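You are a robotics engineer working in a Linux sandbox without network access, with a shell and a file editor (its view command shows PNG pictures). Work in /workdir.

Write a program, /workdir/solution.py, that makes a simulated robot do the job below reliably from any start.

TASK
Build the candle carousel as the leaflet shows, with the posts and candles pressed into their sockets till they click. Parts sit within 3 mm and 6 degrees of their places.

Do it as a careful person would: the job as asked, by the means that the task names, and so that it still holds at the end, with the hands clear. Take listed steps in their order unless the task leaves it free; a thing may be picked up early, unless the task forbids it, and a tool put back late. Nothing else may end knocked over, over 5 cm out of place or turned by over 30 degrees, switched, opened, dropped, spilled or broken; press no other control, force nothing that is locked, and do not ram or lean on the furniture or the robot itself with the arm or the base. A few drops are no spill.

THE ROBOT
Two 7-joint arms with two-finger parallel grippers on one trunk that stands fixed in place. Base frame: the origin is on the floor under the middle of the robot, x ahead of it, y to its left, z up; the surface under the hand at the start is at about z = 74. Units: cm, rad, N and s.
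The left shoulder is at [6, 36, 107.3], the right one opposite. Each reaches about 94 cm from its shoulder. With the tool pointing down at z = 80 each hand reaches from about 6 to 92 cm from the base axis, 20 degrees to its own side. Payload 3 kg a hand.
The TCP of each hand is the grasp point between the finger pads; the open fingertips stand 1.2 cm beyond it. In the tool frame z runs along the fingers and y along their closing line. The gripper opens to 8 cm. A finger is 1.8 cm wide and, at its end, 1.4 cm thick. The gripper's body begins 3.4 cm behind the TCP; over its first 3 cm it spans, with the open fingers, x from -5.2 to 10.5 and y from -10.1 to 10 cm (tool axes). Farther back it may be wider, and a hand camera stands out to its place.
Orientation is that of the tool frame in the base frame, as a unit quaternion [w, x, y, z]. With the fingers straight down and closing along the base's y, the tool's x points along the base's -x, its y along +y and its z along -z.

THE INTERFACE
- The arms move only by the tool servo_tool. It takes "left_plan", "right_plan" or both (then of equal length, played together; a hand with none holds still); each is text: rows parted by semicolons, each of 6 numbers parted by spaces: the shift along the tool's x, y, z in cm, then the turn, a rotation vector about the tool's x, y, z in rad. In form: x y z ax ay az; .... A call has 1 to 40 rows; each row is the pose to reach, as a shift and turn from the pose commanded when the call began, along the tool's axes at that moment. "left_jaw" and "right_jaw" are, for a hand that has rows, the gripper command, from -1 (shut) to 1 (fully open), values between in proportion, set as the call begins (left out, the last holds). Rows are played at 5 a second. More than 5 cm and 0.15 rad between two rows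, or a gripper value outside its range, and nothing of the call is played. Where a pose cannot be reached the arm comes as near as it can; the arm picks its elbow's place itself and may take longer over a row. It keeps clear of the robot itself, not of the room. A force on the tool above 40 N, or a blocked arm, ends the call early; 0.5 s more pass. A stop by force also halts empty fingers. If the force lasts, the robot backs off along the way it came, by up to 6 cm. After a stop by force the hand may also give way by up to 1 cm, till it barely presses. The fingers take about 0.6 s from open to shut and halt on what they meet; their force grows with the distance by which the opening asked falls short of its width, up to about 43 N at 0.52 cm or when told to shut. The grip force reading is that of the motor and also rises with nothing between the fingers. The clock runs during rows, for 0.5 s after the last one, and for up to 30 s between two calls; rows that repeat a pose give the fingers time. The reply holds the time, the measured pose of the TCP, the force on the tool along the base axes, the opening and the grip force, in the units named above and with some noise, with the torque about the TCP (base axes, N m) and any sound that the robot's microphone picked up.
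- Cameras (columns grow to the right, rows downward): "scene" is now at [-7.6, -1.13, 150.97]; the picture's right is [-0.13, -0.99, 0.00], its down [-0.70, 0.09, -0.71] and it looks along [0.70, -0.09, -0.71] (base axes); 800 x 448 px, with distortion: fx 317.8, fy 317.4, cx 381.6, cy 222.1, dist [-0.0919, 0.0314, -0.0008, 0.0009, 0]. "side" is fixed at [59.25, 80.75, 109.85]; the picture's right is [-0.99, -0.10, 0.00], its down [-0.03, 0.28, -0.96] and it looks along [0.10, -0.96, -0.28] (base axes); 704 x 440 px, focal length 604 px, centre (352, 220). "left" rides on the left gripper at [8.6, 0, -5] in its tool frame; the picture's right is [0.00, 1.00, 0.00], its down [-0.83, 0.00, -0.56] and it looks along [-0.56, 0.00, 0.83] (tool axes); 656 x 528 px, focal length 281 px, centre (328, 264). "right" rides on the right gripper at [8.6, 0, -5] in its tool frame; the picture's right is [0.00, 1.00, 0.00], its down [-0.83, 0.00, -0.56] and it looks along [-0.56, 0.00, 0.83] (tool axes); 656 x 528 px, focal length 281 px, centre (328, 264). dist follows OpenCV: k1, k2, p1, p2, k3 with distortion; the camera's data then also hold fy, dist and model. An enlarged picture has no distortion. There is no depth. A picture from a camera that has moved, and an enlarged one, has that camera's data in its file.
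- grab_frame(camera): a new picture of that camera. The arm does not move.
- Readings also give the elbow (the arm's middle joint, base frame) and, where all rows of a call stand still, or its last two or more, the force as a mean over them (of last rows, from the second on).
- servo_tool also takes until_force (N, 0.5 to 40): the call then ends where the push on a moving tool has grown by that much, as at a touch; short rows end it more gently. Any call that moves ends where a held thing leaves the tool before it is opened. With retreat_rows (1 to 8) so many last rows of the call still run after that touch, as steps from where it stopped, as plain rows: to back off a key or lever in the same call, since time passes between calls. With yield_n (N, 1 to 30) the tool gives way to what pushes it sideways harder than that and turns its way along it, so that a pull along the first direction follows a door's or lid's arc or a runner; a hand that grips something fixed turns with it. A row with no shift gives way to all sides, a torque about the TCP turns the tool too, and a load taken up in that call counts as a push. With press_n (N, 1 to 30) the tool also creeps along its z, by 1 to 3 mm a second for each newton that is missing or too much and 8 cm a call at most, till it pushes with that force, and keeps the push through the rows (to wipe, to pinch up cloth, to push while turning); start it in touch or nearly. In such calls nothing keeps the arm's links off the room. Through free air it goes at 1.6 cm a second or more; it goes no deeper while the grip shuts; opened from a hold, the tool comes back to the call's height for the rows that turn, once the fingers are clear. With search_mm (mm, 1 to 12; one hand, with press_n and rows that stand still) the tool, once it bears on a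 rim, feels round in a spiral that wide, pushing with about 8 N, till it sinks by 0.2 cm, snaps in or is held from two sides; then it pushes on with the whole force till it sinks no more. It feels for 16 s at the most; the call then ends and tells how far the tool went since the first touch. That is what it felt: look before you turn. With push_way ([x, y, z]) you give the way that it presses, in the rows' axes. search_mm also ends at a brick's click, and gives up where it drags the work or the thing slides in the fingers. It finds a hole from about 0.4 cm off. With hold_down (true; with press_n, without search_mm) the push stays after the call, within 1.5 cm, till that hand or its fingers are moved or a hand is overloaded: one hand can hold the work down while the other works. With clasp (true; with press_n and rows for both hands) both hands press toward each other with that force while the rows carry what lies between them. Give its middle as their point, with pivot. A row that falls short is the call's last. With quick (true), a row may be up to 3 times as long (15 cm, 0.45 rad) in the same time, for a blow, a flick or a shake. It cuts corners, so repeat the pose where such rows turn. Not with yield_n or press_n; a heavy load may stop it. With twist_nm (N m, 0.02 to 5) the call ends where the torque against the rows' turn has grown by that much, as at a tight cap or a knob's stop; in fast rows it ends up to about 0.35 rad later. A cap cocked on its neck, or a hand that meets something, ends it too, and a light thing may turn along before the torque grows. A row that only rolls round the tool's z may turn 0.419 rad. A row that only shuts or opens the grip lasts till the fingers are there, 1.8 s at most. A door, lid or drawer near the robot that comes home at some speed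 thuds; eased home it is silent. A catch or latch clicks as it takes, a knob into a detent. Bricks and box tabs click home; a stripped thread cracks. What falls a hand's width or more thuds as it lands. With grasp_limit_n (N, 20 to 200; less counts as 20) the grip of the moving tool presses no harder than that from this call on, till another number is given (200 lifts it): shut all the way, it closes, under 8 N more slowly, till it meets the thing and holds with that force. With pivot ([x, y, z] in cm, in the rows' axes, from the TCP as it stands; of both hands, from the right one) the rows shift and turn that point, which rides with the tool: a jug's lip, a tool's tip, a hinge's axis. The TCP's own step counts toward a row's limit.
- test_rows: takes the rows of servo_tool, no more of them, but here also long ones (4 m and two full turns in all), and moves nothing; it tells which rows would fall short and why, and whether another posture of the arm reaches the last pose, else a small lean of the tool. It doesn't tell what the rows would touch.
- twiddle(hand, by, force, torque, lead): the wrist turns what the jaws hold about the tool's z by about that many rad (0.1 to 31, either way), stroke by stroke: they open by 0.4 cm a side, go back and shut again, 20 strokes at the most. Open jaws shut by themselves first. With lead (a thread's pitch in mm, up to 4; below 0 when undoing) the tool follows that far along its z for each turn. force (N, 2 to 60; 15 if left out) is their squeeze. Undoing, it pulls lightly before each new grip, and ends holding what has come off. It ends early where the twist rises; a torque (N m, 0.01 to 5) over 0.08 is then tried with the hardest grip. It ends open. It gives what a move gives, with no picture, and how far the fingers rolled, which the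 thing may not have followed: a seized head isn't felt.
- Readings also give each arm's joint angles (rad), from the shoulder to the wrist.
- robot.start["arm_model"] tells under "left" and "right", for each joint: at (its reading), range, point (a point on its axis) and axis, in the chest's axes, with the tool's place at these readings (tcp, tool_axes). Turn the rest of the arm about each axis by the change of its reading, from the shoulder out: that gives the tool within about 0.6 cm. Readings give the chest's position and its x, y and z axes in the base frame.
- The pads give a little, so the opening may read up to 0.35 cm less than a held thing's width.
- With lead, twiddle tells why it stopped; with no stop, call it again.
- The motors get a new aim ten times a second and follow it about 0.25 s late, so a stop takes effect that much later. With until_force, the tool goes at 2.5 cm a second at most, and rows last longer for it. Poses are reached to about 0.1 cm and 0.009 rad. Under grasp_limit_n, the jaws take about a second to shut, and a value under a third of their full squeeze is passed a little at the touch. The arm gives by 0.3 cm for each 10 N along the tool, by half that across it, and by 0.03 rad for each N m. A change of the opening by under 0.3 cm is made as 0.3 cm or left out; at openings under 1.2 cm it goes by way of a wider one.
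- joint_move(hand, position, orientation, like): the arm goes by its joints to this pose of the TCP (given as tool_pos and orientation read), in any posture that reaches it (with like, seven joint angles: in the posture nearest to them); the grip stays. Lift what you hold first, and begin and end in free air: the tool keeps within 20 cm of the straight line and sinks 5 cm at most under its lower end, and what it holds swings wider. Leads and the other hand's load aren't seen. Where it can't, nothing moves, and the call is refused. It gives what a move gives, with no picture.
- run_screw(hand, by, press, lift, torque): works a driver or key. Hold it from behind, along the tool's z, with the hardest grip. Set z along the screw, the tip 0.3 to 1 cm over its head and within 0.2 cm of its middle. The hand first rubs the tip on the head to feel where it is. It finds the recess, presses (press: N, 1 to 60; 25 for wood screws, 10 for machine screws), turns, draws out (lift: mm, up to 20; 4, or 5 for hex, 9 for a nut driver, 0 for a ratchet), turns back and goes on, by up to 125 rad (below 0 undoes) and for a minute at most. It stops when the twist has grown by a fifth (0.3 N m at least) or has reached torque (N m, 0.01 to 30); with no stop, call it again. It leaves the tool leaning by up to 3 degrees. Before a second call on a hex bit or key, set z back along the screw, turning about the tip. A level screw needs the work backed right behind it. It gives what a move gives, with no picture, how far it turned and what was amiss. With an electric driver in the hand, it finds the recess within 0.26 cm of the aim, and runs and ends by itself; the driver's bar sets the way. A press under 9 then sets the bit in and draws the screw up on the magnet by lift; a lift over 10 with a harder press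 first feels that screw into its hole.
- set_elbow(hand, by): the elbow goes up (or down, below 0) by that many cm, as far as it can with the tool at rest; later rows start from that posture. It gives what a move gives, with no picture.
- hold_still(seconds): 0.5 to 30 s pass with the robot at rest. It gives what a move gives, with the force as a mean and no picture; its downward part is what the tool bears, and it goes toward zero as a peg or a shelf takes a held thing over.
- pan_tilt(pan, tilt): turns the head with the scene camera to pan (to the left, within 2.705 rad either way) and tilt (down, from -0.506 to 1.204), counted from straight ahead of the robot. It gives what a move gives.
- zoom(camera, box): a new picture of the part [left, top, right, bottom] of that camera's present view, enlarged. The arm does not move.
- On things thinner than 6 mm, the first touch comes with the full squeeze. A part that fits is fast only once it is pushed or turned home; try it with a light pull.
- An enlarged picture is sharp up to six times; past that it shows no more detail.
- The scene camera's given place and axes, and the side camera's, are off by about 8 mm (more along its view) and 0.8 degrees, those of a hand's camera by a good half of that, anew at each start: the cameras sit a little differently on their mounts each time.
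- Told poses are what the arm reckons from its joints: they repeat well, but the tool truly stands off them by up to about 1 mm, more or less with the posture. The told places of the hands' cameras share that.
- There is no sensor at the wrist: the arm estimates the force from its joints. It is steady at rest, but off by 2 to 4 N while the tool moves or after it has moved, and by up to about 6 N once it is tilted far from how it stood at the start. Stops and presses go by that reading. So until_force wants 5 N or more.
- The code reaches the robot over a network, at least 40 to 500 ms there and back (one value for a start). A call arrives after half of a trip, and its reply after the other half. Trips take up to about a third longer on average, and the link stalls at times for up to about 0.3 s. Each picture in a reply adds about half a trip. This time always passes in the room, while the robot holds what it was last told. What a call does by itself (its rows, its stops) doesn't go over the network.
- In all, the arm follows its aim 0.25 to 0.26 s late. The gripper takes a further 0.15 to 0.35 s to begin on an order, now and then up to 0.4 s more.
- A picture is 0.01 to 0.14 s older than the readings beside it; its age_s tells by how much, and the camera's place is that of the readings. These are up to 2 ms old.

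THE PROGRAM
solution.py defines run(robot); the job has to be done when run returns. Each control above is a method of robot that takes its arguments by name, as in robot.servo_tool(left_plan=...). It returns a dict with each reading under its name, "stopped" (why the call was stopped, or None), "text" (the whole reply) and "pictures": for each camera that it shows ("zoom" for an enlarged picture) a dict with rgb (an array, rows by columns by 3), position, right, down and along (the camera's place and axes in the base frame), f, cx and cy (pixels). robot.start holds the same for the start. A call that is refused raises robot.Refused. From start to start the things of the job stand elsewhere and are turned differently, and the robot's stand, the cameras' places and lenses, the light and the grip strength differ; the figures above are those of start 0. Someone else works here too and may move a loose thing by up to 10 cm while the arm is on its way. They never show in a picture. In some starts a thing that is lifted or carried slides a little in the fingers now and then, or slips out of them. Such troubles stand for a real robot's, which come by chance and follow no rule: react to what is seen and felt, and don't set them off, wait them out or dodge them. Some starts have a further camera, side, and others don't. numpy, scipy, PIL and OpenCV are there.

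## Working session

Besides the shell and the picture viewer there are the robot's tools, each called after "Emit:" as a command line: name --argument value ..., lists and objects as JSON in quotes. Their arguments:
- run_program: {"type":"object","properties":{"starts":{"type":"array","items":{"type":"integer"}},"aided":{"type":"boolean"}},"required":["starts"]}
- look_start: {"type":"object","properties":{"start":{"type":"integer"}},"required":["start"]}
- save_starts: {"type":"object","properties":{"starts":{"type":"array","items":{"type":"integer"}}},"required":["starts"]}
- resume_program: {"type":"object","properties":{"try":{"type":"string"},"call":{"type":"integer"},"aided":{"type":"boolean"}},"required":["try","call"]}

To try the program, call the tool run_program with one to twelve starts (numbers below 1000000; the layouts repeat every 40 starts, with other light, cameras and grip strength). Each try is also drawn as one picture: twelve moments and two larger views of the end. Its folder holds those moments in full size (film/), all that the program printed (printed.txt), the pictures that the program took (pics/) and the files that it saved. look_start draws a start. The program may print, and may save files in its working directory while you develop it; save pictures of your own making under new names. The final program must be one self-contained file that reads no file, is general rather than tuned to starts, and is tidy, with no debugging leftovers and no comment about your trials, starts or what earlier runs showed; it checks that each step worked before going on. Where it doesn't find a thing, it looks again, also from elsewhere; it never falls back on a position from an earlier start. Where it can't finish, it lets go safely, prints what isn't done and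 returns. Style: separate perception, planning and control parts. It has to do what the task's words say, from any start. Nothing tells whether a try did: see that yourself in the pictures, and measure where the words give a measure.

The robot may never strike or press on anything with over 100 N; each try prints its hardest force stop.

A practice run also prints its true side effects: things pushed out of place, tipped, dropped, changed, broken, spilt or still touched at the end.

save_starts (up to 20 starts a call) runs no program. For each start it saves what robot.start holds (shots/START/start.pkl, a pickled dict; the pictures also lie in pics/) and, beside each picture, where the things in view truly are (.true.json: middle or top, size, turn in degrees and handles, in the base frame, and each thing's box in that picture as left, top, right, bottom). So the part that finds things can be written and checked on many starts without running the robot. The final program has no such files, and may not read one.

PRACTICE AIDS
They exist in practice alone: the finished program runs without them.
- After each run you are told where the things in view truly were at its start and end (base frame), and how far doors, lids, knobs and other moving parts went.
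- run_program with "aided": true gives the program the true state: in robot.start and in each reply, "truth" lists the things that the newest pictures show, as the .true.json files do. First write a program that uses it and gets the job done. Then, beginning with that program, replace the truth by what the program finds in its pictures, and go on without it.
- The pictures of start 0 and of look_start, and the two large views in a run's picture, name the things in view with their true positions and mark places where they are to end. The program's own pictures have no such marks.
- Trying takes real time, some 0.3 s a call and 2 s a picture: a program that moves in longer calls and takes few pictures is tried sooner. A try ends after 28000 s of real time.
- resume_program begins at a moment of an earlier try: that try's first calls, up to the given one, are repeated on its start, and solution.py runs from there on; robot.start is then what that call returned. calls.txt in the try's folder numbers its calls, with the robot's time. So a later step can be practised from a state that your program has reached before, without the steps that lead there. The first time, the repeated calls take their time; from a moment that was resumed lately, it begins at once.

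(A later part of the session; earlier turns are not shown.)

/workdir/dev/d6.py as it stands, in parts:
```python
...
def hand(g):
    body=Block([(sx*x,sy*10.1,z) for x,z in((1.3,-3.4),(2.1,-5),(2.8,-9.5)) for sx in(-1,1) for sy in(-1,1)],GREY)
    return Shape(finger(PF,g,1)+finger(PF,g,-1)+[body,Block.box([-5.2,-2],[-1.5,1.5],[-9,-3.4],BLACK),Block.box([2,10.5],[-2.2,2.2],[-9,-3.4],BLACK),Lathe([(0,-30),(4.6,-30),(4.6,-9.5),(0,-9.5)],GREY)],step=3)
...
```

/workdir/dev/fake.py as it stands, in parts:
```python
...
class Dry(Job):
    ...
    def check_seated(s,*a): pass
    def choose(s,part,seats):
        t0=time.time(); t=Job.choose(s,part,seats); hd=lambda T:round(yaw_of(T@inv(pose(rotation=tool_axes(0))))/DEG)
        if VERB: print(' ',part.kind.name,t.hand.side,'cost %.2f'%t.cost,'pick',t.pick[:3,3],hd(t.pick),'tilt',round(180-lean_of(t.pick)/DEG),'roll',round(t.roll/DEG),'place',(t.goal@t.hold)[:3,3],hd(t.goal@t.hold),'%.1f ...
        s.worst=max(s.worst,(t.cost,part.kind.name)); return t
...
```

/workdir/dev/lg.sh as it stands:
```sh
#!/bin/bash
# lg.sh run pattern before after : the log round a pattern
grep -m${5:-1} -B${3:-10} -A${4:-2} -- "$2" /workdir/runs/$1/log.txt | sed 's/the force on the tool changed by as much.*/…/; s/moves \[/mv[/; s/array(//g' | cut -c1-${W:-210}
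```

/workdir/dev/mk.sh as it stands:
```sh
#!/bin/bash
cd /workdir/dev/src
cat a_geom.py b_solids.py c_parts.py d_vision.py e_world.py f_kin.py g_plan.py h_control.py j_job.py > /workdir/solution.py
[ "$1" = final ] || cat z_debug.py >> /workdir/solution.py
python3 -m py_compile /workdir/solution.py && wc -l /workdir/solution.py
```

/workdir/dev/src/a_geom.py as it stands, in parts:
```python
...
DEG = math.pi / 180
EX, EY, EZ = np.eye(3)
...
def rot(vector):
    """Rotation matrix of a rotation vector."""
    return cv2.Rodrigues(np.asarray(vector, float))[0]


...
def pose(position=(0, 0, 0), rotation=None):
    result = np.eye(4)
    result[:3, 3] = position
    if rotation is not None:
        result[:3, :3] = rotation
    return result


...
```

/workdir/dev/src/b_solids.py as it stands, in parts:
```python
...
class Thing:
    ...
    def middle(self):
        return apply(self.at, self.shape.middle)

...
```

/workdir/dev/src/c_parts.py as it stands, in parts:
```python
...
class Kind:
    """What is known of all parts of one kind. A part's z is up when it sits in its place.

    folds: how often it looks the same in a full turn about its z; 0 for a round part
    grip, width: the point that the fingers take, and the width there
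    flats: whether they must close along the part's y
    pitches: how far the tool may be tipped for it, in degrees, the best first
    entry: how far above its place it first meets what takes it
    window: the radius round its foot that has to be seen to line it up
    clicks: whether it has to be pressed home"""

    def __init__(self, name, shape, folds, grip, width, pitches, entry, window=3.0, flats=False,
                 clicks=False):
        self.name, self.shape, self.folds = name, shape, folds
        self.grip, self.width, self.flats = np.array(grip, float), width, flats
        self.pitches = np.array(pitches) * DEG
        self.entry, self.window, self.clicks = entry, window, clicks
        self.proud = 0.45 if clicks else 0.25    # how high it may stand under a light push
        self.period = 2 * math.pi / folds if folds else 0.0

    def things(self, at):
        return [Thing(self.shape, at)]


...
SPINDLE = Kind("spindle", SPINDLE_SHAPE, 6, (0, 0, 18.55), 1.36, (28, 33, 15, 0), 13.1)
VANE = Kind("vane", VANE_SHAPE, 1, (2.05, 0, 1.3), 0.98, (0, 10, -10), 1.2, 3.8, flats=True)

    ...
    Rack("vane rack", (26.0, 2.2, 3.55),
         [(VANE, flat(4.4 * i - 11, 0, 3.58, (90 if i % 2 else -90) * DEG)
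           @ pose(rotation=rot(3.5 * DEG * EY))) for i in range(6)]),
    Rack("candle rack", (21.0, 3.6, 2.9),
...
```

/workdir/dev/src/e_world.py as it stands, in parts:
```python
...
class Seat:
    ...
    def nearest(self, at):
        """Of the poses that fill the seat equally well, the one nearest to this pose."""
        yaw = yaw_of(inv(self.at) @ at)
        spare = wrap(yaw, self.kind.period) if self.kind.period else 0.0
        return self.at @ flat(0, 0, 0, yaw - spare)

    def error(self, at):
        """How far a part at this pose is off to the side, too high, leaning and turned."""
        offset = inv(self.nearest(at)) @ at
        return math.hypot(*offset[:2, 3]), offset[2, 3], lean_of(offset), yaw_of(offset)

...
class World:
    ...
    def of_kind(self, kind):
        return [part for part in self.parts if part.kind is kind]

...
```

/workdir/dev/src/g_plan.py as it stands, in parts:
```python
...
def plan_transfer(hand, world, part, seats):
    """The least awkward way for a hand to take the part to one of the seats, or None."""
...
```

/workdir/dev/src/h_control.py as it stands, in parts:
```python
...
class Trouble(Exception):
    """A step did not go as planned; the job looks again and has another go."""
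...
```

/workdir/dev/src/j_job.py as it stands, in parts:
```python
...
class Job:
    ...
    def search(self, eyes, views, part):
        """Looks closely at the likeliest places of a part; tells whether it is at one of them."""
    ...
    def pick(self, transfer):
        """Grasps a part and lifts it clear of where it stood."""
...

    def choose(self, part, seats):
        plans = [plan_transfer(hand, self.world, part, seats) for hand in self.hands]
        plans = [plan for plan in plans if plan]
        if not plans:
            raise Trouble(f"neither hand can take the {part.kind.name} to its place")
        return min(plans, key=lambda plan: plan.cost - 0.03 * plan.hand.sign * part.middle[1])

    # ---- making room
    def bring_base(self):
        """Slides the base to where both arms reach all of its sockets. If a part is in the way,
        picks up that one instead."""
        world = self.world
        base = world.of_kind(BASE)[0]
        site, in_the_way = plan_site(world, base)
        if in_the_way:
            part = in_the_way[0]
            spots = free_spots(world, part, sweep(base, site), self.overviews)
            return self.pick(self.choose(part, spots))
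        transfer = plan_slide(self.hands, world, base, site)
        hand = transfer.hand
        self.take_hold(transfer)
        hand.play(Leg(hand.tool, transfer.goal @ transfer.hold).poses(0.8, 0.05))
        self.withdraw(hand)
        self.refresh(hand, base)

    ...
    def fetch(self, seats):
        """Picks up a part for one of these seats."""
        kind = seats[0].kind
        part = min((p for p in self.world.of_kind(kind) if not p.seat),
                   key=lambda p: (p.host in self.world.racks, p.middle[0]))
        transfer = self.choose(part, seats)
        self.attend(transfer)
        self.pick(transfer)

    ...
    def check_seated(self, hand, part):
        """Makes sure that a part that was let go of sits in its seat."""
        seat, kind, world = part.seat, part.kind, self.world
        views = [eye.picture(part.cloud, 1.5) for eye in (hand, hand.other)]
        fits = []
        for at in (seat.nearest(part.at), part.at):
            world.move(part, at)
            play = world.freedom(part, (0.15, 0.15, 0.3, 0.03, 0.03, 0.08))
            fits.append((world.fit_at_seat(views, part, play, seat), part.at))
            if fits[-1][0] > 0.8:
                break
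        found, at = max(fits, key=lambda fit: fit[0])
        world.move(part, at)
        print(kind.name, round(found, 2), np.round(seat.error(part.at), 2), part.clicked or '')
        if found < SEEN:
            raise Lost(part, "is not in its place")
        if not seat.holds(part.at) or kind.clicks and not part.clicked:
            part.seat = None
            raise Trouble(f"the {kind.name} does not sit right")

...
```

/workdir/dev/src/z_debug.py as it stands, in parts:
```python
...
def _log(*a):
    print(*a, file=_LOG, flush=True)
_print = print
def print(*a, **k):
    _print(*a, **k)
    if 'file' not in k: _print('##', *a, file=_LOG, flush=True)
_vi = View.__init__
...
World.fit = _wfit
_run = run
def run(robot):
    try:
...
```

View /workdir/view/a.png

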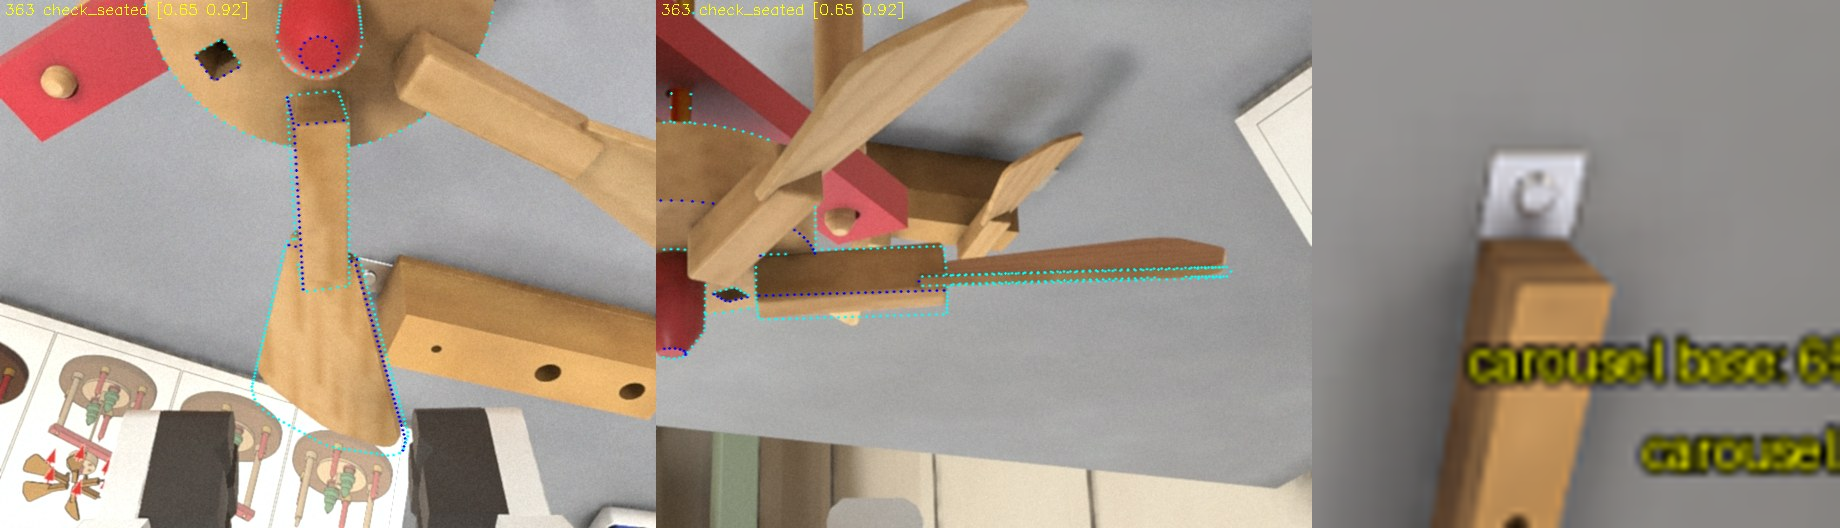

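```bash
cd /workdir/dev; python3 - <<'E'
p='src/j_job.py'; s=open(p).read()
s=s.replace('''        for at in (seat.nearest(part.at), part.at):
''','''        for at in (seat.nearest(part.at) @ kind.droop, part.at):
''')
s=s.replace('''        print(kind.name, round(found, 2), np.round(seat.error(part.at), 2), part.clicked or '')
''','')
s=s.replace('''        kind = seats[0].kind
        part = min((p for p in self.world.of_kind(kind) if not p.seat),
                   key=lambda p: (p.host in self.world.racks, p.middle[0]))
        transfer = self.choose(part, seats)
''','''        parts = [part for part in self.world.of_kind(seats[0].kind) if not part.seat]
        parts.sort(key=lambda part: (part.host in self.world.racks, part.middle[0]))
        transfer = self.choose(parts, seats)
''')
s=s.replace('''    def choose(self, part, seats):
        plans = [plan_transfer(hand, self.world, part, seats) for hand in self.hands]
        plans = [plan for plan in plans if plan]
        if not plans:
            raise Trouble(f"neither hand can take the {part.kind.name} to its place")
        return min(plans, key=lambda plan: plan.cost - 0.03 * plan.hand.sign * part.middle[1])
''','''    def choose(self, parts, seats):
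        """The best transfer of the first of these parts that can be taken to one of the seats."""
        for part in parts:
            plans = [plan_transfer(hand, self.world, part, seats) for hand in self.hands]
            if any(plans):
                return min(filter(None, plans),
                           key=lambda plan: plan.cost - 0.03 * plan.hand.sign * part.middle[1])
        raise Trouble(f"neither hand can take the {parts[0].kind.name} to its place")
''')
s=s.replace("self.pick(self.choose(part, spots))","self.pick(self.choose([part], spots))")
open(p,'w').write(s)
p='src/c_parts.py'; s=open(p).read()
s=s.replace('''    clicks: whether it has to be pressed home"""''','''    clicks: whether it has to be pressed home
    droop: how far it tips about its y in the play of its socket, in degrees"""''')
s=s.replace("                 clicks=False):","                 clicks=False, droop=0.0):")
s=s.replace("        self.proud =","        self.droop = pose(rotation=rot(droop * DEG * EY))\n        self.proud =")
s=s.replace("1.2, 3.8, flats=True)","1.2, 3.8, flats=True,\n            droop=3.5)")
s=s.replace('''(90 if i % 2 else -90) * DEG)
           @ pose(rotation=rot(3.5 * DEG * EY))) for i in range(6)]),''','''(90 if i % 2 else -90) * DEG) @ VANE.droop)
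          for i in range(6)]),''')
open(p,'w').write(s)
p='src/z_debug.py'; s=open(p).read()
s=s.replace("_run = run\n",'''_cs = Job.check_seated
def _jcs(s, hand, part):
    seat = part.seat
    try: return _cs(s, hand, part)
    finally: _log('   SEATED', part.kind.name, np.round(seat.error(part.at), 2), part.clicked)
Job.check_seated = _jcs
_run = run
''')
s=s.replace("    _print(*a, **k)\n","    _print(*([_N[0]] if 'file' not in k else []), *a, **k)\n")
open(p,'w').write(s)
p='fake.py'; s=open(p).read()
s=s.replace("def choose(s,part,seats):\n        t0=time.time(); t=Job.choose(s,part,seats);","def choose(s,parts,seats):\n        t0=time.time(); t=Job.choose(s,parts,seats); part=t.part;")
open(p,'w').write(s)
E
./mk.sh; (timeout 550 python3 fake.py 4 5 6 7 8 9 10 11 2>&1 | tail -20) & (timeout 550 python3 fake.py 12 13 14 15 16 17 18 19 2>&1 | tail -20) ; wait
```

```text
2013 /workdir/solution.py
4 calls 257 rows 2071 minslack 0.19 swivel 0.78 worst (np.float64(6.7472267356848), 'vane') site [65. -2.] 45s
5 calls 254 rows 1952 minslack 0.21 swivel 0.62 worst (np.float64(6.936469409971198), 'vane') site [65. -2.] 39s
6 calls 254 rows 1948 minslack 0.20 swivel 0.69 worst (np.float64(6.992980775170424), 'vane') site [65. -2.] 40s
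neither hand can take the tree to its place
7 calls 45 rows 262 minslack 0.07 swivel 0.57 worst (np.float64(0.437662509155284), 'turntable') site [65. -2.] 7s
8 calls 251 rows 1917 minslack 0.08 swivel 1.13 worst (np.float64(6.736493360232895), 'vane') site [65. -2.] 38s
9 calls 252 rows 1983 minslack 0.20 swivel 0.77 worst (np.float64(6.759157871352652), 'vane') site [65. -3.] 41s
10 calls 254 rows 1889 minslack 0.07 swivel 0.80 worst (np.float64(6.5093757502348515), 'vane') site [65. -5.] 40s
11 calls 253 rows 2003 minslack 0.19 swivel 0.82 worst (np.float64(6.707621220284061), 'vane') site [65. -5.] 41s
12 calls 252 rows 1936 minslack 0.20 swivel 0.63 worst (np.float64(6.89193444586979), 'vane') site [65. -2.] 40s
13 calls 255 rows 1972 minslack 0.08 swivel 0.71 worst (np.float64(7.002831200960111), 'vane') site [65. -2.] 40s
14 calls 255 rows 1933 minslack 0.20 swivel 0.69 worst (np.float64(6.934398816817934), 'vane') site [65. -2.] 38s
15 calls 253 rows 1918 minslack 0.13 swivel 0.82 worst (np.float64(6.513955772457977), 'vane') site [65. -5.] 43s
16 calls 255 rows 1969 minslack 0.20 swivel 0.96 worst (np.float64(6.720033373854968), 'vane') site [65. -4.] 42s
17 calls 251 rows 1982 minslack 0.10 swivel 0.72 worst (np.float64(6.750729991419207), 'vane') site [65. -2.] 38s
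18 calls 255 rows 1969 minslack 0.02 swivel 1.15 worst (np.float64(6.676319206469174), 'vane') site [65. -2.] 37s
19 calls 254 rows 1956 minslack 0.04 swivel 0.99 worst (np.float64(6.724130596024498), 'vane') site [65. -4.] 39s
```

Emit:
run_program --starts '[2,3,4,5,6,8,9,10]' --aided true

```text
start 2: the program ran to its end; ended at 839 s after 459 calls; force stops 0; side effects: none; picture: runs/014_start2/film.png
truly, at the start (base frame, cm): carousel base middle [79.0, -8.7, 75.8], turned -86.0 degrees; carousel turntable middle [65.8, 20.2, 75.5], turned -62.0 degrees; wooden fir tree middle [77.3, 23.9, 77.1], turned 92.0 degrees; wooden fir tree middle [81.0, 16.8, 77.1], turned 95.0 degrees; carousel crossbar middle [59.7, -16.9, 74.6], turned -83.0 degrees; fan spindle middle [89.1, 12.4, 84.3], turned -90.0 degrees; fan vane middle [64.0, -38.1, 77.7], turned -90.0 degrees; fan vane middle [68.4, -28.8, 77.7], turned 90.0 degrees; fan vane middle [72.8, -38.1, 77.7], turned -90.0 degrees; fan vane middle [77.2, -28.8, 77.7], turned 90.0 degrees; fan vane middle [81.6, -38.1, 77.7], turned -90.0 degrees; fan vane middle [86.0, -28.8, 77.7], turned 90.0 degrees; carousel post middle [89.0, 24.7, 82.4], turned 90.0 degrees; carousel post middle [89.0, 19.3, 82.4], turned 90.0 degrees; small taper candle middle [70.2, 32.0, 78.3], turned 90.0 degrees; small taper candle middle [75.7, 32.0, 78.3], turned 90.0 degrees
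truly, at the end (base frame, cm): carousel base middle [65.0, -2.3, 75.8], turned -34.0 degrees; carousel turntable middle [65.0, -2.4, 78.0], turned -35.0 degrees; wooden fir tree middle [62.9, -5.4, 80.3], turned -80.0 degrees; wooden fir tree middle [67.1, 0.7, 80.3], turned 10.0 degrees; carousel crossbar middle [65.1, -2.3, 90.1], turned -34.0 degrees; fan spindle middle [65.1, -2.3, 87.4], turned -95.0 degrees; fan vane middle [71.4, 0.6, 94.9], turned 25.0 degrees; fan vane middle [65.7, 4.5, 94.9], turned 86.0 degrees; fan vane middle [59.6, 1.6, 95.0], turned 146.0 degrees; fan vane middle [70.8, -6.1, 94.9], turned -35.0 degrees; fan vane middle [59.0, -5.2, 95.0], turned -155.0 degrees; fan vane middle [64.7, -9.1, 95.0], turned -95.0 degrees; carousel post middle [71.3, -6.6, 83.6], turned 71.0 degrees; carousel post middle [58.7, 2.0, 83.6], turned 101.0 degrees; small taper candle middle [65.0, 6.5, 79.5], turned 26.0 degrees; small taper candle middle [56.7, -5.5, 79.5], turned 101.0 degrees
459 calls 459 real 578 cpu 92

start 3: the program ran to its end; ended at 1015 s after 449 calls; force stops 0; side effects: none; picture: runs/014_start3/film.png
truly, at the start (base frame, cm): carousel base middle [75.5, -8.4, 75.8], turned -90.0 degrees; carousel turntable middle [64.4, 12.7, 75.5], turned -65.0 degrees; wooden fir tree middle [68.8, 23.3, 77.1], turned 100.0 degrees; wooden fir tree middle [76.1, 7.7, 77.1], turned 68.0 degrees; carousel crossbar middle [58.2, -10.4, 74.6], turned -97.0 degrees; fan spindle middle [89.1, 12.4, 84.3], turned -90.0 degrees; fan vane middle [64.0, -38.1, 77.7], turned -90.0 degrees; fan vane middle [68.4, -28.8, 77.7], turned 90.0 degrees; fan vane middle [72.8, -38.1, 77.7], turned -90.0 degrees; fan vane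 middle [77.2, -28.8, 77.7], turned 90.0 degrees; fan vane middle [81.6, -38.1, 77.7], turned -90.0 degrees; fan vane middle [86.0, -28.8, 77.7], turned 90.0 degrees; carousel post middle [89.0, 24.7, 82.4], turned 90.0 degrees; carousel post middle [89.0, 19.3, 82.4], turned 90.0 degrees; small taper candle middle [70.2, 32.0, 78.3], turned 90.0 degrees; small taper candle middle [75.7, 32.0, 78.3], turned 90.0 degrees
truly, at the end (base frame, cm): carousel base middle [65.9, -5.4, 75.8], turned -43.0 degrees; carousel turntable middle [65.9, -5.4, 78.0], turned -43.0 degrees; wooden fir tree middle [63.4, -8.1, 80.3], turned 43.0 degrees; wooden fir tree middle [68.4, -2.7, 80.3], turned -16.0 degrees; carousel crossbar middle [66.0, -5.3, 90.1], turned -43.0 degrees; fan spindle middle [65.9, -5.3, 87.4], turned -105.0 degrees; fan vane middle [67.8, 1.3, 94.9], turned 75.0 degrees; fan vane middle [72.5, -3.5, 94.9], turned 14.0 degrees; fan vane middle [70.7, -10.1, 95.0], turned -45.0 degrees; fan vane middle [61.2, -0.4, 94.9], turned 135.0 degrees; fan vane middle [59.3, -7.0, 95.0], turned -165.0 degrees; fan vane middle [64.1, -11.9, 95.0], turned -105.0 degrees; carousel post middle [60.4, -0.2, 83.6], turned 77.0 degrees; carousel post middle [71.5, -10.5, 83.6], turned 77.0 degrees; small taper candle middle [67.3, 3.4, 79.5], turned 17.0 degrees; small taper candle middle [57.3, -7.3, 79.5], turned 92.0 degrees
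449 calls 449 real 619 cpu 96

start 4: the program ran to its end; ended at 904 s after 468 calls; force stops 0; side effects: none; picture: runs/014_start4/film.png
truly, at the start (base frame, cm): carousel base middle [77.7, -7.7, 75.8], turned -73.0 degrees; carousel turntable middle [65.9, 18.4, 75.5], turned -54.0 degrees; wooden fir tree middle [79.8, 23.5, 77.1], turned 70.0 degrees; wooden fir tree middle [80.8, 16.8, 77.1], turned 61.0 degrees; carousel crossbar middle [59.9, -9.0, 74.6], turned -90.0 degrees; fan spindle middle [89.1, 12.4, 84.3], turned -90.0 degrees; fan vane middle [64.0, -38.1, 77.7], turned -90.0 degrees; fan vane middle [68.4, -28.8, 77.7], turned 90.0 degrees; fan vane middle [72.8, -38.1, 77.7], turned -90.0 degrees; fan vane middle [77.2, -28.8, 77.7], turned 90.0 degrees; fan vane middle [81.6, -38.1, 77.7], turned -90.0 degrees; fan vane middle [86.0, -28.8, 77.7], turned 90.0 degrees; carousel post middle [89.0, 24.7, 82.4], turned 90.0 degrees; carousel post middle [89.0, 19.3, 82.4], turned 90.0 degrees; small taper candle middle [70.2, 32.0, 78.3], turned 90.0 degrees; small taper candle middle [75.7, 32.0, 78.3], turned 90.0 degrees
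truly, at the end (base frame, cm): carousel base middle [64.5, -2.8, 75.8], turned -30.0 degrees; carousel turntable middle [64.5, -2.8, 78.0], turned -30.0 degrees; wooden fir tree middle [62.7, -6.0, 80.3], turned -79.0 degrees; wooden fir tree middle [66.4, 0.3, 80.3], turned -28.0 degrees; carousel crossbar middle [64.6, -2.7, 90.1], turned 150.0 degrees; fan spindle middle [64.6, -2.7, 87.4], turned -91.0 degrees; fan vane middle [70.5, 0.7, 94.9], turned 29.0 degrees; fan vane middle [64.7, 4.2, 94.9], turned 89.0 degrees; fan vane middle [70.5, -6.1, 95.0], turned -31.0 degrees; fan vane middle [58.7, 0.9, 94.9], turned 149.0 degrees; fan vane middle [58.6, -6.0, 95.0], turned -151.0 degrees; fan vane middle [64.5, -9.4, 95.0], turned -91.0 degrees; carousel post middle [58.0, 1.1, 83.6], turned 90.0 degrees; carousel post middle [71.1, -6.6, 83.6], turned 95.0 degrees; small taper candle middle [63.9, 6.0, 79.5], turned 16.0 degrees; small taper candle middle [56.5, -6.6, 79.5], turned 105.0 degrees
468 calls 468 real 617 cpu 100

start 5: the program ran to its end; ended at 913 s after 467 calls; force stops 0; side effects: none; picture: runs/014_start5/film.png
truly, at the start (base frame, cm): carousel base middle [76.4, -4.1, 75.8], turned -94.0 degrees; carousel turntable middle [67.6, 16.9, 75.5], turned -97.0 degrees; wooden fir tree middle [82.3, 23.9, 77.1], turned 106.0 degrees; wooden fir tree middle [79.4, 14.8, 77.1], turned 81.0 degrees; carousel crossbar middle [58.8, -0.1, 74.6], turned -92.0 degrees; fan spindle middle [89.1, 12.4, 84.3], turned -90.0 degrees; fan vane middle [64.0, -38.1, 77.7], turned -90.0 degrees; fan vane middle [68.4, -28.8, 77.7], turned 90.0 degrees; fan vane middle [72.8, -38.1, 77.7], turned -90.0 degrees; fan vane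 middle [77.2, -28.8, 77.7], turned 90.0 degrees; fan vane middle [81.6, -38.1, 77.7], turned -90.0 degrees; fan vane middle [86.0, -28.8, 77.7], turned 90.0 degrees; carousel post middle [89.0, 24.7, 82.4], turned 90.0 degrees; carousel post middle [89.0, 19.3, 82.4], turned 90.0 degrees; small taper candle middle [70.2, 32.0, 78.3], turned 90.0 degrees; small taper candle middle [75.7, 32.0, 78.3], turned 90.0 degrees
truly, at the end (base frame, cm): carousel base middle [65.6, -1.1, 75.8], turned -43.0 degrees; carousel turntable middle [65.6, -1.1, 78.0], turned -45.0 degrees; wooden fir tree middle [68.2, 1.5, 80.3], turned 6.0 degrees; wooden fir tree middle [63.0, -3.7, 80.3], turned -23.0 degrees; carousel crossbar middle [65.6, -1.0, 90.1], turned -43.0 degrees; fan spindle middle [65.6, -1.1, 87.4], turned -103.0 degrees; fan vane middle [67.2, 5.5, 95.0], turned 77.0 degrees; fan vane middle [72.2, 0.8, 94.9], turned 17.0 degrees; fan vane middle [70.6, -5.8, 94.9], turned -43.0 degrees; fan vane middle [60.6, 3.5, 95.0], turned 137.0 degrees; fan vane middle [59.1, -3.1, 95.0], turned -163.0 degrees; fan vane middle [64.1, -7.8, 94.9], turned -103.0 degrees; carousel post middle [60.1, 4.1, 83.6], turned 77.0 degrees; carousel post middle [71.1, -6.3, 83.6], turned 77.0 degrees; small taper candle middle [67.0, 7.6, 79.5], turned 17.0 degrees; small taper candle middle [57.0, -3.0, 79.5], turned 92.0 degrees
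445 there is no free way for the right arm
467 calls 467 real 593 cpu 89

start 6: the program ran to its end; ended at 577 s after 370 calls; force stops 0; side effects: none; picture: runs/014_start6/film.png
truly, at the start (base frame, cm): carousel base middle [76.5, -7.9, 75.8], turned -81.0 degrees; carousel turntable middle [66.0, 17.2, 75.5], turned -52.0 degrees; wooden fir tree middle [80.8, 20.5, 77.1], turned 78.0 degrees; wooden fir tree middle [79.3, 11.7, 77.1], turned 128.0 degrees; carousel crossbar middle [59.1, -6.4, 74.6], turned -99.0 degrees; fan spindle middle [89.1, 12.4, 84.3], turned -90.0 degrees; fan vane middle [64.0, -38.1, 77.7], turned -90.0 degrees; fan vane middle [68.4, -28.8, 77.7], turned 90.0 degrees; fan vane middle [72.8, -38.1, 77.7], turned -90.0 degrees; fan vane middle [77.2, -28.8, 77.7], turned 90.0 degrees; fan vane middle [81.6, -38.1, 77.7], turned -90.0 degrees; fan vane middle [86.0, -28.8, 77.7], turned 90.0 degrees; carousel post middle [89.0, 24.7, 82.4], turned 90.0 degrees; carousel post middle [89.0, 19.3, 82.4], turned 90.0 degrees; small taper candle middle [70.2, 32.0, 78.3], turned 90.0 degrees; small taper candle middle [75.7, 32.0, 78.3], turned 90.0 degrees
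truly, at the end (base frame, cm): carousel base middle [64.7, -2.3, 75.8], turned -32.0 degrees; carousel turntable middle [64.7, -2.3, 78.0], turned -33.0 degrees; wooden fir tree middle [69.7, 13.9, 75.4], turned -51.0 degrees; wooden fir tree middle [62.8, -5.5, 80.3], turned 17.0 degrees; carousel crossbar middle [70.1, -50.0, 74.6], turned 180.0 degrees; fan spindle middle [89.1, 12.4, 84.3], turned -90.0 degrees; fan vane middle [64.0, -38.1, 77.7], turned -90.0 degrees; fan vane middle [68.4, -28.8, 77.7], turned 90.0 degrees; fan vane middle [72.8, -38.1, 77.7], turned -90.0 degrees; fan vane middle [77.2, -28.8, 77.7], turned 90.0 degrees; fan vane middle [81.6, -38.1, 77.7], turned -90.0 degrees; fan vane middle [86.0, -28.8, 77.7], turned 90.0 degrees; carousel post middle [89.0, 24.7, 82.4], turned 90.0 degrees; carousel post middle [89.0, 19.3, 82.4], turned 90.0 degrees; small taper candle middle [70.2, 32.0, 78.3], turned 90.0 degrees; small taper candle middle [75.7, 32.0, 78.3], turned 90.0 degrees
106 the tree slipped out of the fingers
126 not found: tree
146 not found: tree
164 not found: tree
184 not found: tree
204 not found: tree
224 not found: tree
244 not found: tree
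266 not found: tree
286 not found: tree
306 not found: tree
328 not found: tree
348 not found: tree
370 not found: tree
370 calls 370 real 452 cpu 91

start 8: the program ran to its end; ended at 889 s after 452 calls; force stops 0; side effects: none; picture: runs/014_start8/film.png
truly, at the start (base frame, cm): carousel base middle [77.1, -8.4, 75.8], turned -77.0 degrees; carousel turntable middle [63.5, 16.8, 75.5], turned -70.0 degrees; wooden fir tree middle [74.6, 22.6, 77.1], turned 103.0 degrees; wooden fir tree middle [82.1, 14.3, 77.1], turned 64.0 degrees; carousel crossbar middle [57.4, -13.5, 74.6], turned -88.0 degrees; fan spindle middle [89.1, 12.4, 84.3], turned -90.0 degrees; fan vane middle [64.0, -38.1, 77.7], turned -90.0 degrees; fan vane middle [68.4, -28.8, 77.7], turned 90.0 degrees; fan vane middle [72.8, -38.1, 77.7], turned -90.0 degrees; fan vane middle [77.2, -28.8, 77.7], turned 90.0 degrees; fan vane middle [81.6, -38.1, 77.7], turned -90.0 degrees; fan vane middle [86.0, -28.8, 77.7], turned 90.0 degrees; carousel post middle [89.0, 24.7, 82.4], turned 90.0 degrees; carousel post middle [89.0, 19.3, 82.4], turned 90.0 degrees; small taper candle middle [70.2, 32.0, 78.3], turned 90.0 degrees; small taper candle middle [75.7, 32.0, 78.3], turned 90.0 degrees
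truly, at the end (base frame, cm): carousel base middle [65.1, -2.3, 75.8], turned -34.0 degrees; carousel turntable middle [65.1, -2.4, 78.0], turned -33.0 degrees; wooden fir tree middle [63.1, -5.5, 80.3], turned -64.0 degrees; wooden fir tree middle [67.1, 0.7, 80.3], turned -39.0 degrees; carousel crossbar middle [65.2, -2.3, 90.1], turned -34.0 degrees; fan spindle middle [65.2, -2.3, 87.4], turned -92.0 degrees; fan vane middle [65.6, 4.5, 94.9], turned 88.0 degrees; fan vane middle [71.4, 0.9, 94.8], turned 28.0 degrees; fan vane middle [71.1, -5.9, 94.9], turned -32.0 degrees; fan vane middle [59.6, 1.4, 95.0], turned 148.0 degrees; fan vane middle [59.3, -5.4, 95.1], turned -152.0 degrees; fan vane middle [65.0, -9.1, 95.0], turned -92.0 degrees; carousel post middle [71.4, -6.6, 83.6], turned 87.0 degrees; carousel post middle [58.8, 1.9, 83.6], turned 102.0 degrees; small taper candle middle [65.0, 6.5, 79.5], turned 11.0 degrees; small taper candle middle [56.9, -5.6, 79.5], turned 101.0 degrees
452 calls 452 real 587 cpu 93

start 9: the program ran to its end; ended at 869 s after 464 calls; force stops 0; side effects: none; picture: runs/014_start9/film.png
truly, at the start (base frame, cm): carousel base middle [80.4, -6.1, 75.8], turned -96.0 degrees; carousel turntable middle [63.4, 15.7, 75.5], turned -81.0 degrees; wooden fir tree middle [78.9, 25.5, 77.1], turned 81.0 degrees; wooden fir tree middle [79.0, 14.6, 77.1], turned 95.0 degrees; carousel crossbar middle [59.0, -9.3, 74.6], turned -95.0 degrees; fan spindle middle [89.1, 12.4, 84.3], turned -90.0 degrees; fan vane middle [64.0, -38.1, 77.7], turned -90.0 degrees; fan vane middle [68.4, -28.8, 77.7], turned 90.0 degrees; fan vane middle [72.8, -38.1, 77.7], turned -90.0 degrees; fan vane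 middle [77.2, -28.8, 77.7], turned 90.0 degrees; fan vane middle [81.6, -38.1, 77.7], turned -90.0 degrees; fan vane middle [86.0, -28.8, 77.7], turned 90.0 degrees; carousel post middle [89.0, 24.7, 82.4], turned 90.0 degrees; carousel post middle [89.0, 19.3, 82.4], turned 90.0 degrees; small taper candle middle [70.2, 32.0, 78.3], turned 90.0 degrees; small taper candle middle [75.7, 32.0, 78.3], turned 90.0 degrees
truly, at the end (base frame, cm): carousel base middle [66.0, -2.2, 75.8], turned -43.0 degrees; carousel turntable middle [66.0, -2.2, 78.0], turned -43.0 degrees; wooden fir tree middle [63.5, -4.9, 80.3], turned -35.0 degrees; wooden fir tree middle [68.5, 0.5, 80.3], turned -8.0 degrees; carousel crossbar middle [66.0, -2.2, 90.1], turned -43.0 degrees; fan spindle middle [66.1, -2.2, 87.4], turned -103.0 degrees; fan vane middle [67.7, 4.5, 94.9], turned 77.0 degrees; fan vane middle [72.7, -0.2, 94.9], turned 17.0 degrees; fan vane middle [71.1, -6.8, 94.9], turned -43.0 degrees; fan vane middle [61.2, 2.6, 95.0], turned 137.0 degrees; fan vane middle [59.6, -4.1, 95.0], turned -163.0 degrees; fan vane middle [64.6, -8.8, 95.0], turned -103.0 degrees; carousel post middle [60.4, 3.1, 83.6], turned 77.0 degrees; carousel post middle [71.5, -7.4, 83.6], turned 77.0 degrees; small taper candle middle [67.3, 6.6, 79.5], turned 17.0 degrees; small taper candle middle [57.3, -4.0, 79.5], turned 91.0 degrees
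464 calls 464 real 590 cpu 94

start 10: the program ran to its end; ended at 1525 s after 809 calls; force stops 0; side effects: none; picture: runs/014_start10/film.png
truly, at the start (base frame, cm): carousel base middle [77.9, -9.8, 75.8], turned -83.0 degrees; carousel turntable middle [65.0, 20.8, 75.5], turned -75.0 degrees; wooden fir tree middle [81.1, 21.8, 77.1], turned 59.0 degrees; wooden fir tree middle [71.5, 8.7, 77.1], turned 59.0 degrees; carousel crossbar middle [61.0, 1.2, 74.6], turned -98.0 degrees; fan spindle middle [89.1, 12.4, 84.3], turned -90.0 degrees; fan vane middle [64.0, -38.1, 77.7], turned -90.0 degrees; fan vane middle [68.4, -28.8, 77.7], turned 90.0 degrees; fan vane middle [72.8, -38.1, 77.7], turned -90.0 degrees; fan vane middle [77.2, -28.8, 77.7], turned 90.0 degrees; fan vane middle [81.6, -38.1, 77.7], turned -90.0 degrees; fan vane middle [86.0, -28.8, 77.7], turned 90.0 degrees; carousel post middle [89.0, 24.7, 82.4], turned 90.0 degrees; carousel post middle [89.0, 19.3, 82.4], turned 90.0 degrees; small taper candle middle [70.2, 32.0, 78.3], turned 90.0 degrees; small taper candle middle [75.7, 32.0, 78.3], turned 90.0 degrees
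truly, at the end (base frame, cm): carousel base middle [65.0, -5.4, 75.8], turned -33.0 degrees; carousel turntable middle [65.0, -5.5, 78.0], turned -33.0 degrees; wooden fir tree middle [67.0, -2.4, 80.3], turned -25.0 degrees; wooden fir tree middle [63.0, -8.5, 80.3], turned 28.0 degrees; carousel crossbar middle [65.1, -5.4, 90.1], turned -33.0 degrees; fan spindle middle [65.1, -5.4, 87.4], turned -94.0 degrees; fan vane middle [71.3, -2.3, 94.9], turned 26.0 degrees; fan vane middle [65.6, 1.5, 94.9], turned 86.0 degrees; fan vane middle [70.8, -9.1, 95.0], turned -34.0 degrees; fan vane middle [59.5, -1.5, 94.9], turned 146.0 degrees; fan vane middle [59.0, -8.3, 95.0], turned -154.0 degrees; fan vane middle [86.0, -28.8, 77.8], turned 90.0 degrees; carousel post middle [58.7, -1.2, 83.6], turned 72.0 degrees; carousel post middle [71.4, -9.6, 83.6], turned 86.0 degrees; small taper candle middle [64.9, 3.4, 79.5], turned 42.0 degrees; small taper candle middle [56.9, -8.8, 79.5], turned 102.0 degrees
452 the vane does not come free
454 the vane slipped out of the fingers
485 not found: vane
515 not found: vane
545 not found: vane
575 not found: vane
605 not found: vane
635 not found: vane
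665 not found: vane
695 not found: vane
725 not found: vane
748 the vane is not where it was
779 not found: vane
809 not found: vane
809 calls 809 real 1081 cpu 350
```

```bash
cd /workdir; W=220 dev/lg.sh 014_start6 "slipped out" 14 3; echo; W=220 dev/lg.sh 014_start10 "does not come free" 12 6; echo; W=200 dev/lg.sh 014_start5 "no free way" 6 6
```

```text
97 t=None zoom left refresh<take_hold<pick
   FIT refresh [('tree', 0.9, [80.72, 20.44, 77.13], -3.4, 0.0)] mv[[-0.06, -0.07,  0.05, -0.  ,  0.  , -0.  ])]
      TRUE tree [80.8, 20.5, 77.1] 78.0 0 [74.0, 80.2]
98 t=206.5 servo left take_hold<pick<fetch n=1  p=[80.72, 20.51, 83.09] F=[0.2, -0.3, 1.3] gap=3.95 q=[ 0.   0.9  0.2  1.4 -0.1  0.7 -0.3]
99 t=209.2 servo left feel<take_hold<pick n=10 {'until_force': 8} p=[80.73, 20.44, 78.12] F=[1.3, -1.8, 0.5] gap=3.95 q=[ 0.   1.   0.2  1.4 -0.2  0.6 -0.3]
100 t=211.1 servo left set_gap<grasp<take_hold n=4 {'left_jaw': -1.0} p=[80.72, 20.44, 78.09] F=[1.3, -1.5, 0.3] gap=2.34 q=[ 0.   1.   0.2  1.4 -0.2  0.6 -0.3]
101 t=212.3 servo left feel<pick<fetch n=3 {'until_force': 15} p=[80.73, 20.45, 79.39] F=[1.3, -0.9, 0.1] gap=2.34 q=[ 0.   1.   0.2  1.4 -0.2  0.7 -0.3]
102 t=214.2 servo right watch<attend<deliver n=5 {'right_jaw': 1.0} p=[63.18, -14.27, 100.61] F=[0.8, 3.5, -2.4] gap=7.94 q=[-0.2  0.3  0.6  1.9 -0.2  1.  -0.8]
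103 t=None zoom right check_guides<deliver
   FIT check_guides [('base', 0.89, [64.78, -2.37, 75.88], 148.3, 0.0)] mv[[ 0.11, -0.03, -0.  ,  0.  ,  0.  ,  0.01])]
      TRUE base [64.7, -2.3, 75.8] -32.0 0 [74.0, 77.6]
104 t=215.6 servo left travel<deliver n=2  p=[80.71, 20.51, 83.96] F=[-0.7, -0.3, -1.3] gap=2.34 q=[ 0.   0.9  0.2  1.4 -0.1  0.7 -0.3]
105 t=219.1 servo left travel<deliver n=14  p=[66.7, 0.79, 84.02] F=[2.3, 0.1, -0.8] gap=2.34 q=[ 0.   0.8  0.6  1.6 -0.3  0.8 -1.2]
106 t=220.3 servo left feel<line_up<deliver n=3 {'until_force': 7} p=[66.74, 0.81, 82.58] F=[1.6, -3.2, 1.8] gap=1.68 q=[ 0.   0.9  0.5  1.6 -0.3  0.8 -1.2]
## the tree slipped out of the fingers
107 t=223.4 servo left feel<back_off<take_stock n=6 {'until_force': 15} p=[66.7, 0.85, 88.56] F=[0.7, -0.3, -0.4] gap=1.68 q=[ 0.   0.8  0.6  1.6 -0.3  0.9 -1.2]
108 t=226.4 servo right feel<back_off<take_stock n=6 {'until_force': 15} p=[63.19, -14.24, 106.64] F=[-1.6, 0.0, 0.6] gap=7.94 q=[-0.2  0.2  0.6  1.8 -0.1  1.1 -0.8]
109 t=230.7 servo left travel<take_stock n=18 {'left_jaw': 1.0} p=[63.0, 18.02, 106.03] F=[1.4, -2.5, -0.4] gap=8.01 q=[-0.   0.2  0.3  1.9 -0.1  1.1  0.1]

444 t=882.3 servo left watch<attend<fetch n=7 {'left_jaw': 1.0} p=[70.88, 12.66, 113.72] F=[-0.7, -0.4, -0.2] gap=8.0 q=[ 0.1  0.4  0.2  1.3  0.1  1.4 -1.5]
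445 t=889.0 servo right travel<take_hold<pick n=29  p=[74.6, -19.84, 102.14] F=[0.1, -0.8, -0.5] gap=2.52 q=[ 0.2  0.5 -0.   1.4  0.1  1.2 -0.7]
446 t=895.1 servo right travel<take_hold<pick n=27  p=[86.23, -31.31, 102.18] F=[0.1, -0.5, -0.5] gap=2.52 q=[ 0.2  1.1 -0.4  0.6  0.3  1.5  1.6]
447 t=897.1 servo right travel<take_hold<pick n=6 {'right_jaw': -0.38} p=[86.22, -31.27, 84.8] F=[0.9, -0.9, 0.5] gap=2.52 q=[ 0.3  1.2 -0.4  0.9  0.3  1.1  1.5]
448 t=None zoom right refresh<take_hold<pick
   FIT refresh [('vane', 0.93, [86.14, -28.71, 77.63], 90.1, 3.7)] mv[[-0.07,  0.1 ,  0.02, -0.18, -0.13,  0.02])]
      TRUE vane [86.0, -28.8, 77.7] 90.0 4 [75.8, 79.5]
449 t=898.5 servo right take_hold<pick<fetch n=1  p=[86.18, -31.15, 83.85] F=[0.8, -1.2, -0.5] gap=2.52 q=[ 0.3  1.2 -0.4  0.9  0.3  1.1  1.5]
450 t=901.5 servo right feel<take_hold<pick n=11 {'until_force': 8} p=[86.15, -31.13, 78.74] F=[1.1, -1.1, -0.9] gap=2.52 q=[ 0.3  1.3 -0.4  0.8  0.3  1.   1.5]
451 t=903.6 servo right set_gap<grasp<take_hold n=4 {'right_jaw': -1.0} p=[86.17, -31.14, 78.79] F=[-1.6, -0.9, -0.3] gap=1.22 q=[ 0.3  1.3 -0.4  0.8  0.3  1.   1.5]
452 t=905.3 servo right feel<pick<fetch n=5 {'until_force': 15} p=[86.05, -31.41, 79.45] F=[0.9, -0.5, -2.3] gap=1.13 q=[ 0.3  1.2 -0.4  0.9  0.3  1.   1.5]
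      TEXT ["stopped in row 5 (right hand): …
## the vane does not come free
453 t=906.9 servo right feel<back_off<take_stock n=6 {'until_force': 15} p=[85.91, -31.48, 79.64] F=[0.8, -0.4, -3.0] gap=1.1 q=[ 0.3  1.2 -0.4  0.9  0.3  1.   1.5]
      TEXT ["stopped in row 2 (right hand): …
454 t=908.8 servo right rest<back_off<take_stock n=9  p=[85.83, -31.75, 87.83] F=[0.4, -1.5, -1.0] gap=0.0 q=[ 0.3  1.1 -0.4  1.   0.3  1.1  1.5]
      TEXT ['stopped in row 4 (right hand): the held thing left the tool; the commanded pose is now the measured one'] STOP stopped in row 4 (right hand): the held thing left the tool; the commanded pose is now the measu
## the vane slipped out of the fingers
455 t=912.0 servo right feel<back_off<take_stock n=6 {'until_force': 15} p=[85.81, -31.76, 93.9] F=[0.6, -0.2, -0.9] gap=0.0 q=[ 0.3  1.  -0.4  0.9  0.3  1.2  1.5]

442 t=860.9 servo right feel<pick<fetch n=5 {'until_force': 15} p=[85.82, -31.28, 81.16] F=[-0.3, 2.3, -1.7] gap=0.92 q=[ 0.1  1.2 -0.1  0.8 -0.   1.1  1.7]
443 t=864.8 servo left watch<attend<deliver n=15 {'left_jaw': 1.0} p=[60.76, 12.97, 110.87] F=[1.7, 0.0, 1.0] gap=8.0 q=[-0.   0.1  0.4  1.9  0.1  1.1 -1. ]
444 t=None zoom left check_guides<deliver
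   FIT check_guides [('base', 0.88, [65.5, -1.15, 75.86], 136.7, 0.2)] mv[[-0.06,  0.  , -0.  , -0.  ,  0.  , -0.  ])]
      TRUE base [65.6, -1.1, 75.8] -43.0 0 [74.0, 77.6]
445 t=869.7 servo left rest<travel<deliver n=15  p=[60.0, 46.05, 104.04] F=[0.5, -0.7, 0.3] gap=8.0 q=[-0.3  0.   0.1  2.1  0.   1.  -0.2]
## there is no free way for the right arm
446 t=875.3 servo right feel<back_off<take_stock n=6 {'until_force': 15} p=[85.86, -31.27, 87.17] F=[-0.4, 1.2, -1.5] gap=0.92 q=[ 0.1  1.1 -0.1  0.8 -0.   1.2  1.6]
447 t=879.6 servo right rest<back_off<take_stock n=17  p=[59.98, -46.04, 103.99] F=[0.7, 1.0, -0.2] gap=0.92 q=[-0.3  0.   0.1  2.2  0.   0.9 -0.2]
448 t=882.4 servo left travel<take_stock n=10 {'left_jaw': 1.0} p=[62.94, 17.94, 105.94] F=[1.6, 1.0, 1.2] gap=8.0 q=[ 0.   0.2  0.3  1.9 -0.1  1.1  0.1]
449 t=None grab_ left take_stock
   FIT take_stock [('base', 0.88, [65.48, -1.23, 75.85], 136.7, 0.2)] mv[[-0.02, -0.08, -0.  ,  0.  ,  0.  ,  0.05])]
      TRUE base [65.6, -1.1, 75.8] -43.0 0 [74.0, 77.6]
```

```bash
cd /workdir; python3 - <<'E'
import re,glob,numpy as np,collections
np.set_printoptions(suppress=True,precision=2,linewidth=200)
# in-hand moves at first line_up fit of every delivery
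for f in sorted(glob.glob('runs/01[34]_start*/log.txt')):
    out=[]
    for l in open(f):
        if 'FIT line_up' in l:
            name=re.search(r"\[\('(\w+)', ([\d.]+)",l); mv=np.array(re.search(r"moves \[array\(\[([^\]]*)\]",l).group(1).split(','),float)
            if np.abs(mv[:3]).max()>.3 or np.abs(mv[3:]).max()>1.5: out.append((name.group(1),name.group(2),mv))
    print(f[5:17],out)
E
```

```text
013_start0/l [('vane', '0.89', array([-0.  , -0.02, -0.16, -0.28, -1.75, -0.02]))]
013_start1/l [('vane', '0.93', array([ 0.09, -0.13, -0.23, -0.29, -2.08, -0.07])), ('vane', '0.91', array([-0.04, -0.  , -0.2 ,  0.04, -1.78,  0.13])), ('vane', '0.89', array([ 0.16, -0.04, -0.13, -0.13, -2.84,  0.08])), ('vane', '0.84', array([ 0.1 , -0.12, -0.22,  0.18,  1.94, -0.22]))]
014_start10/ [('candle', '0.98', array([-0.08,  0.04,  0.02,  0.1 , -1.58, -0.06])), ('vane', '0.89', array([ 0.1 , -0.07, -0.11,  0.18, -2.78,  0.44]))]
014_start2/l [('vane', '0.85', array([-0.13, -0.05, -0.07,  0.4 ,  2.23,  0.01]))]
014_start3/l [('vane', '0.92', array([ 0.1 , -0.  , -0.16, -1.12, -1.65, -0.23])), ('vane', '0.91', array([ 0.03, -0.08, -0.21, -0.75, -1.94, -0.06]))]
014_start4/l [('vane', '0.92', array([ 0.05, -0.1 , -0.19, -0.51, -1.7 ,  0.  ])), ('vane', '0.83', array([ 0.  , -0.09, -0.18,  0.12,  1.59,  0.02]))]
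014_start5/l [('vane', '0.91', array([ 0.1 , -0.11, -0.11, -0.53, -1.79,  0.25])), ('vane', '0.9', array([ 0.  , -0.07,  0.04, -0.22,  0.82,  1.8 ])), ('vane', '0.85', array([ 0.15,  0.05, -0.22,  0.57,  2.34,  0.05]))]
014_start6/l []
014_start8/l [('vane', '0.87', array([-0.02,  0.05, -0.13,  1.56,  0.16, -0.14]))]
014_start9/l [('turntable', '0.9', array([ 0.06, -0.01,  0.06, -0.11, -0.04, -7.96])), ('vane', '0.93', array([ 0.1 ,  0.1 , -0.17, -0.65, -2.69,  0.04])), ('vane', '0.91', array([ 0.21, -0.02, -0.11, -1.06, -2.03, -0.48])), ('vane', '0.89', array([-0.04,  0.04, -0.15,  1.56, -0.48,  0.06])), ('vane', '0.86', array([-0.03,  0.08, -0.11,  1.13,  1.98,  0.02]))]
```

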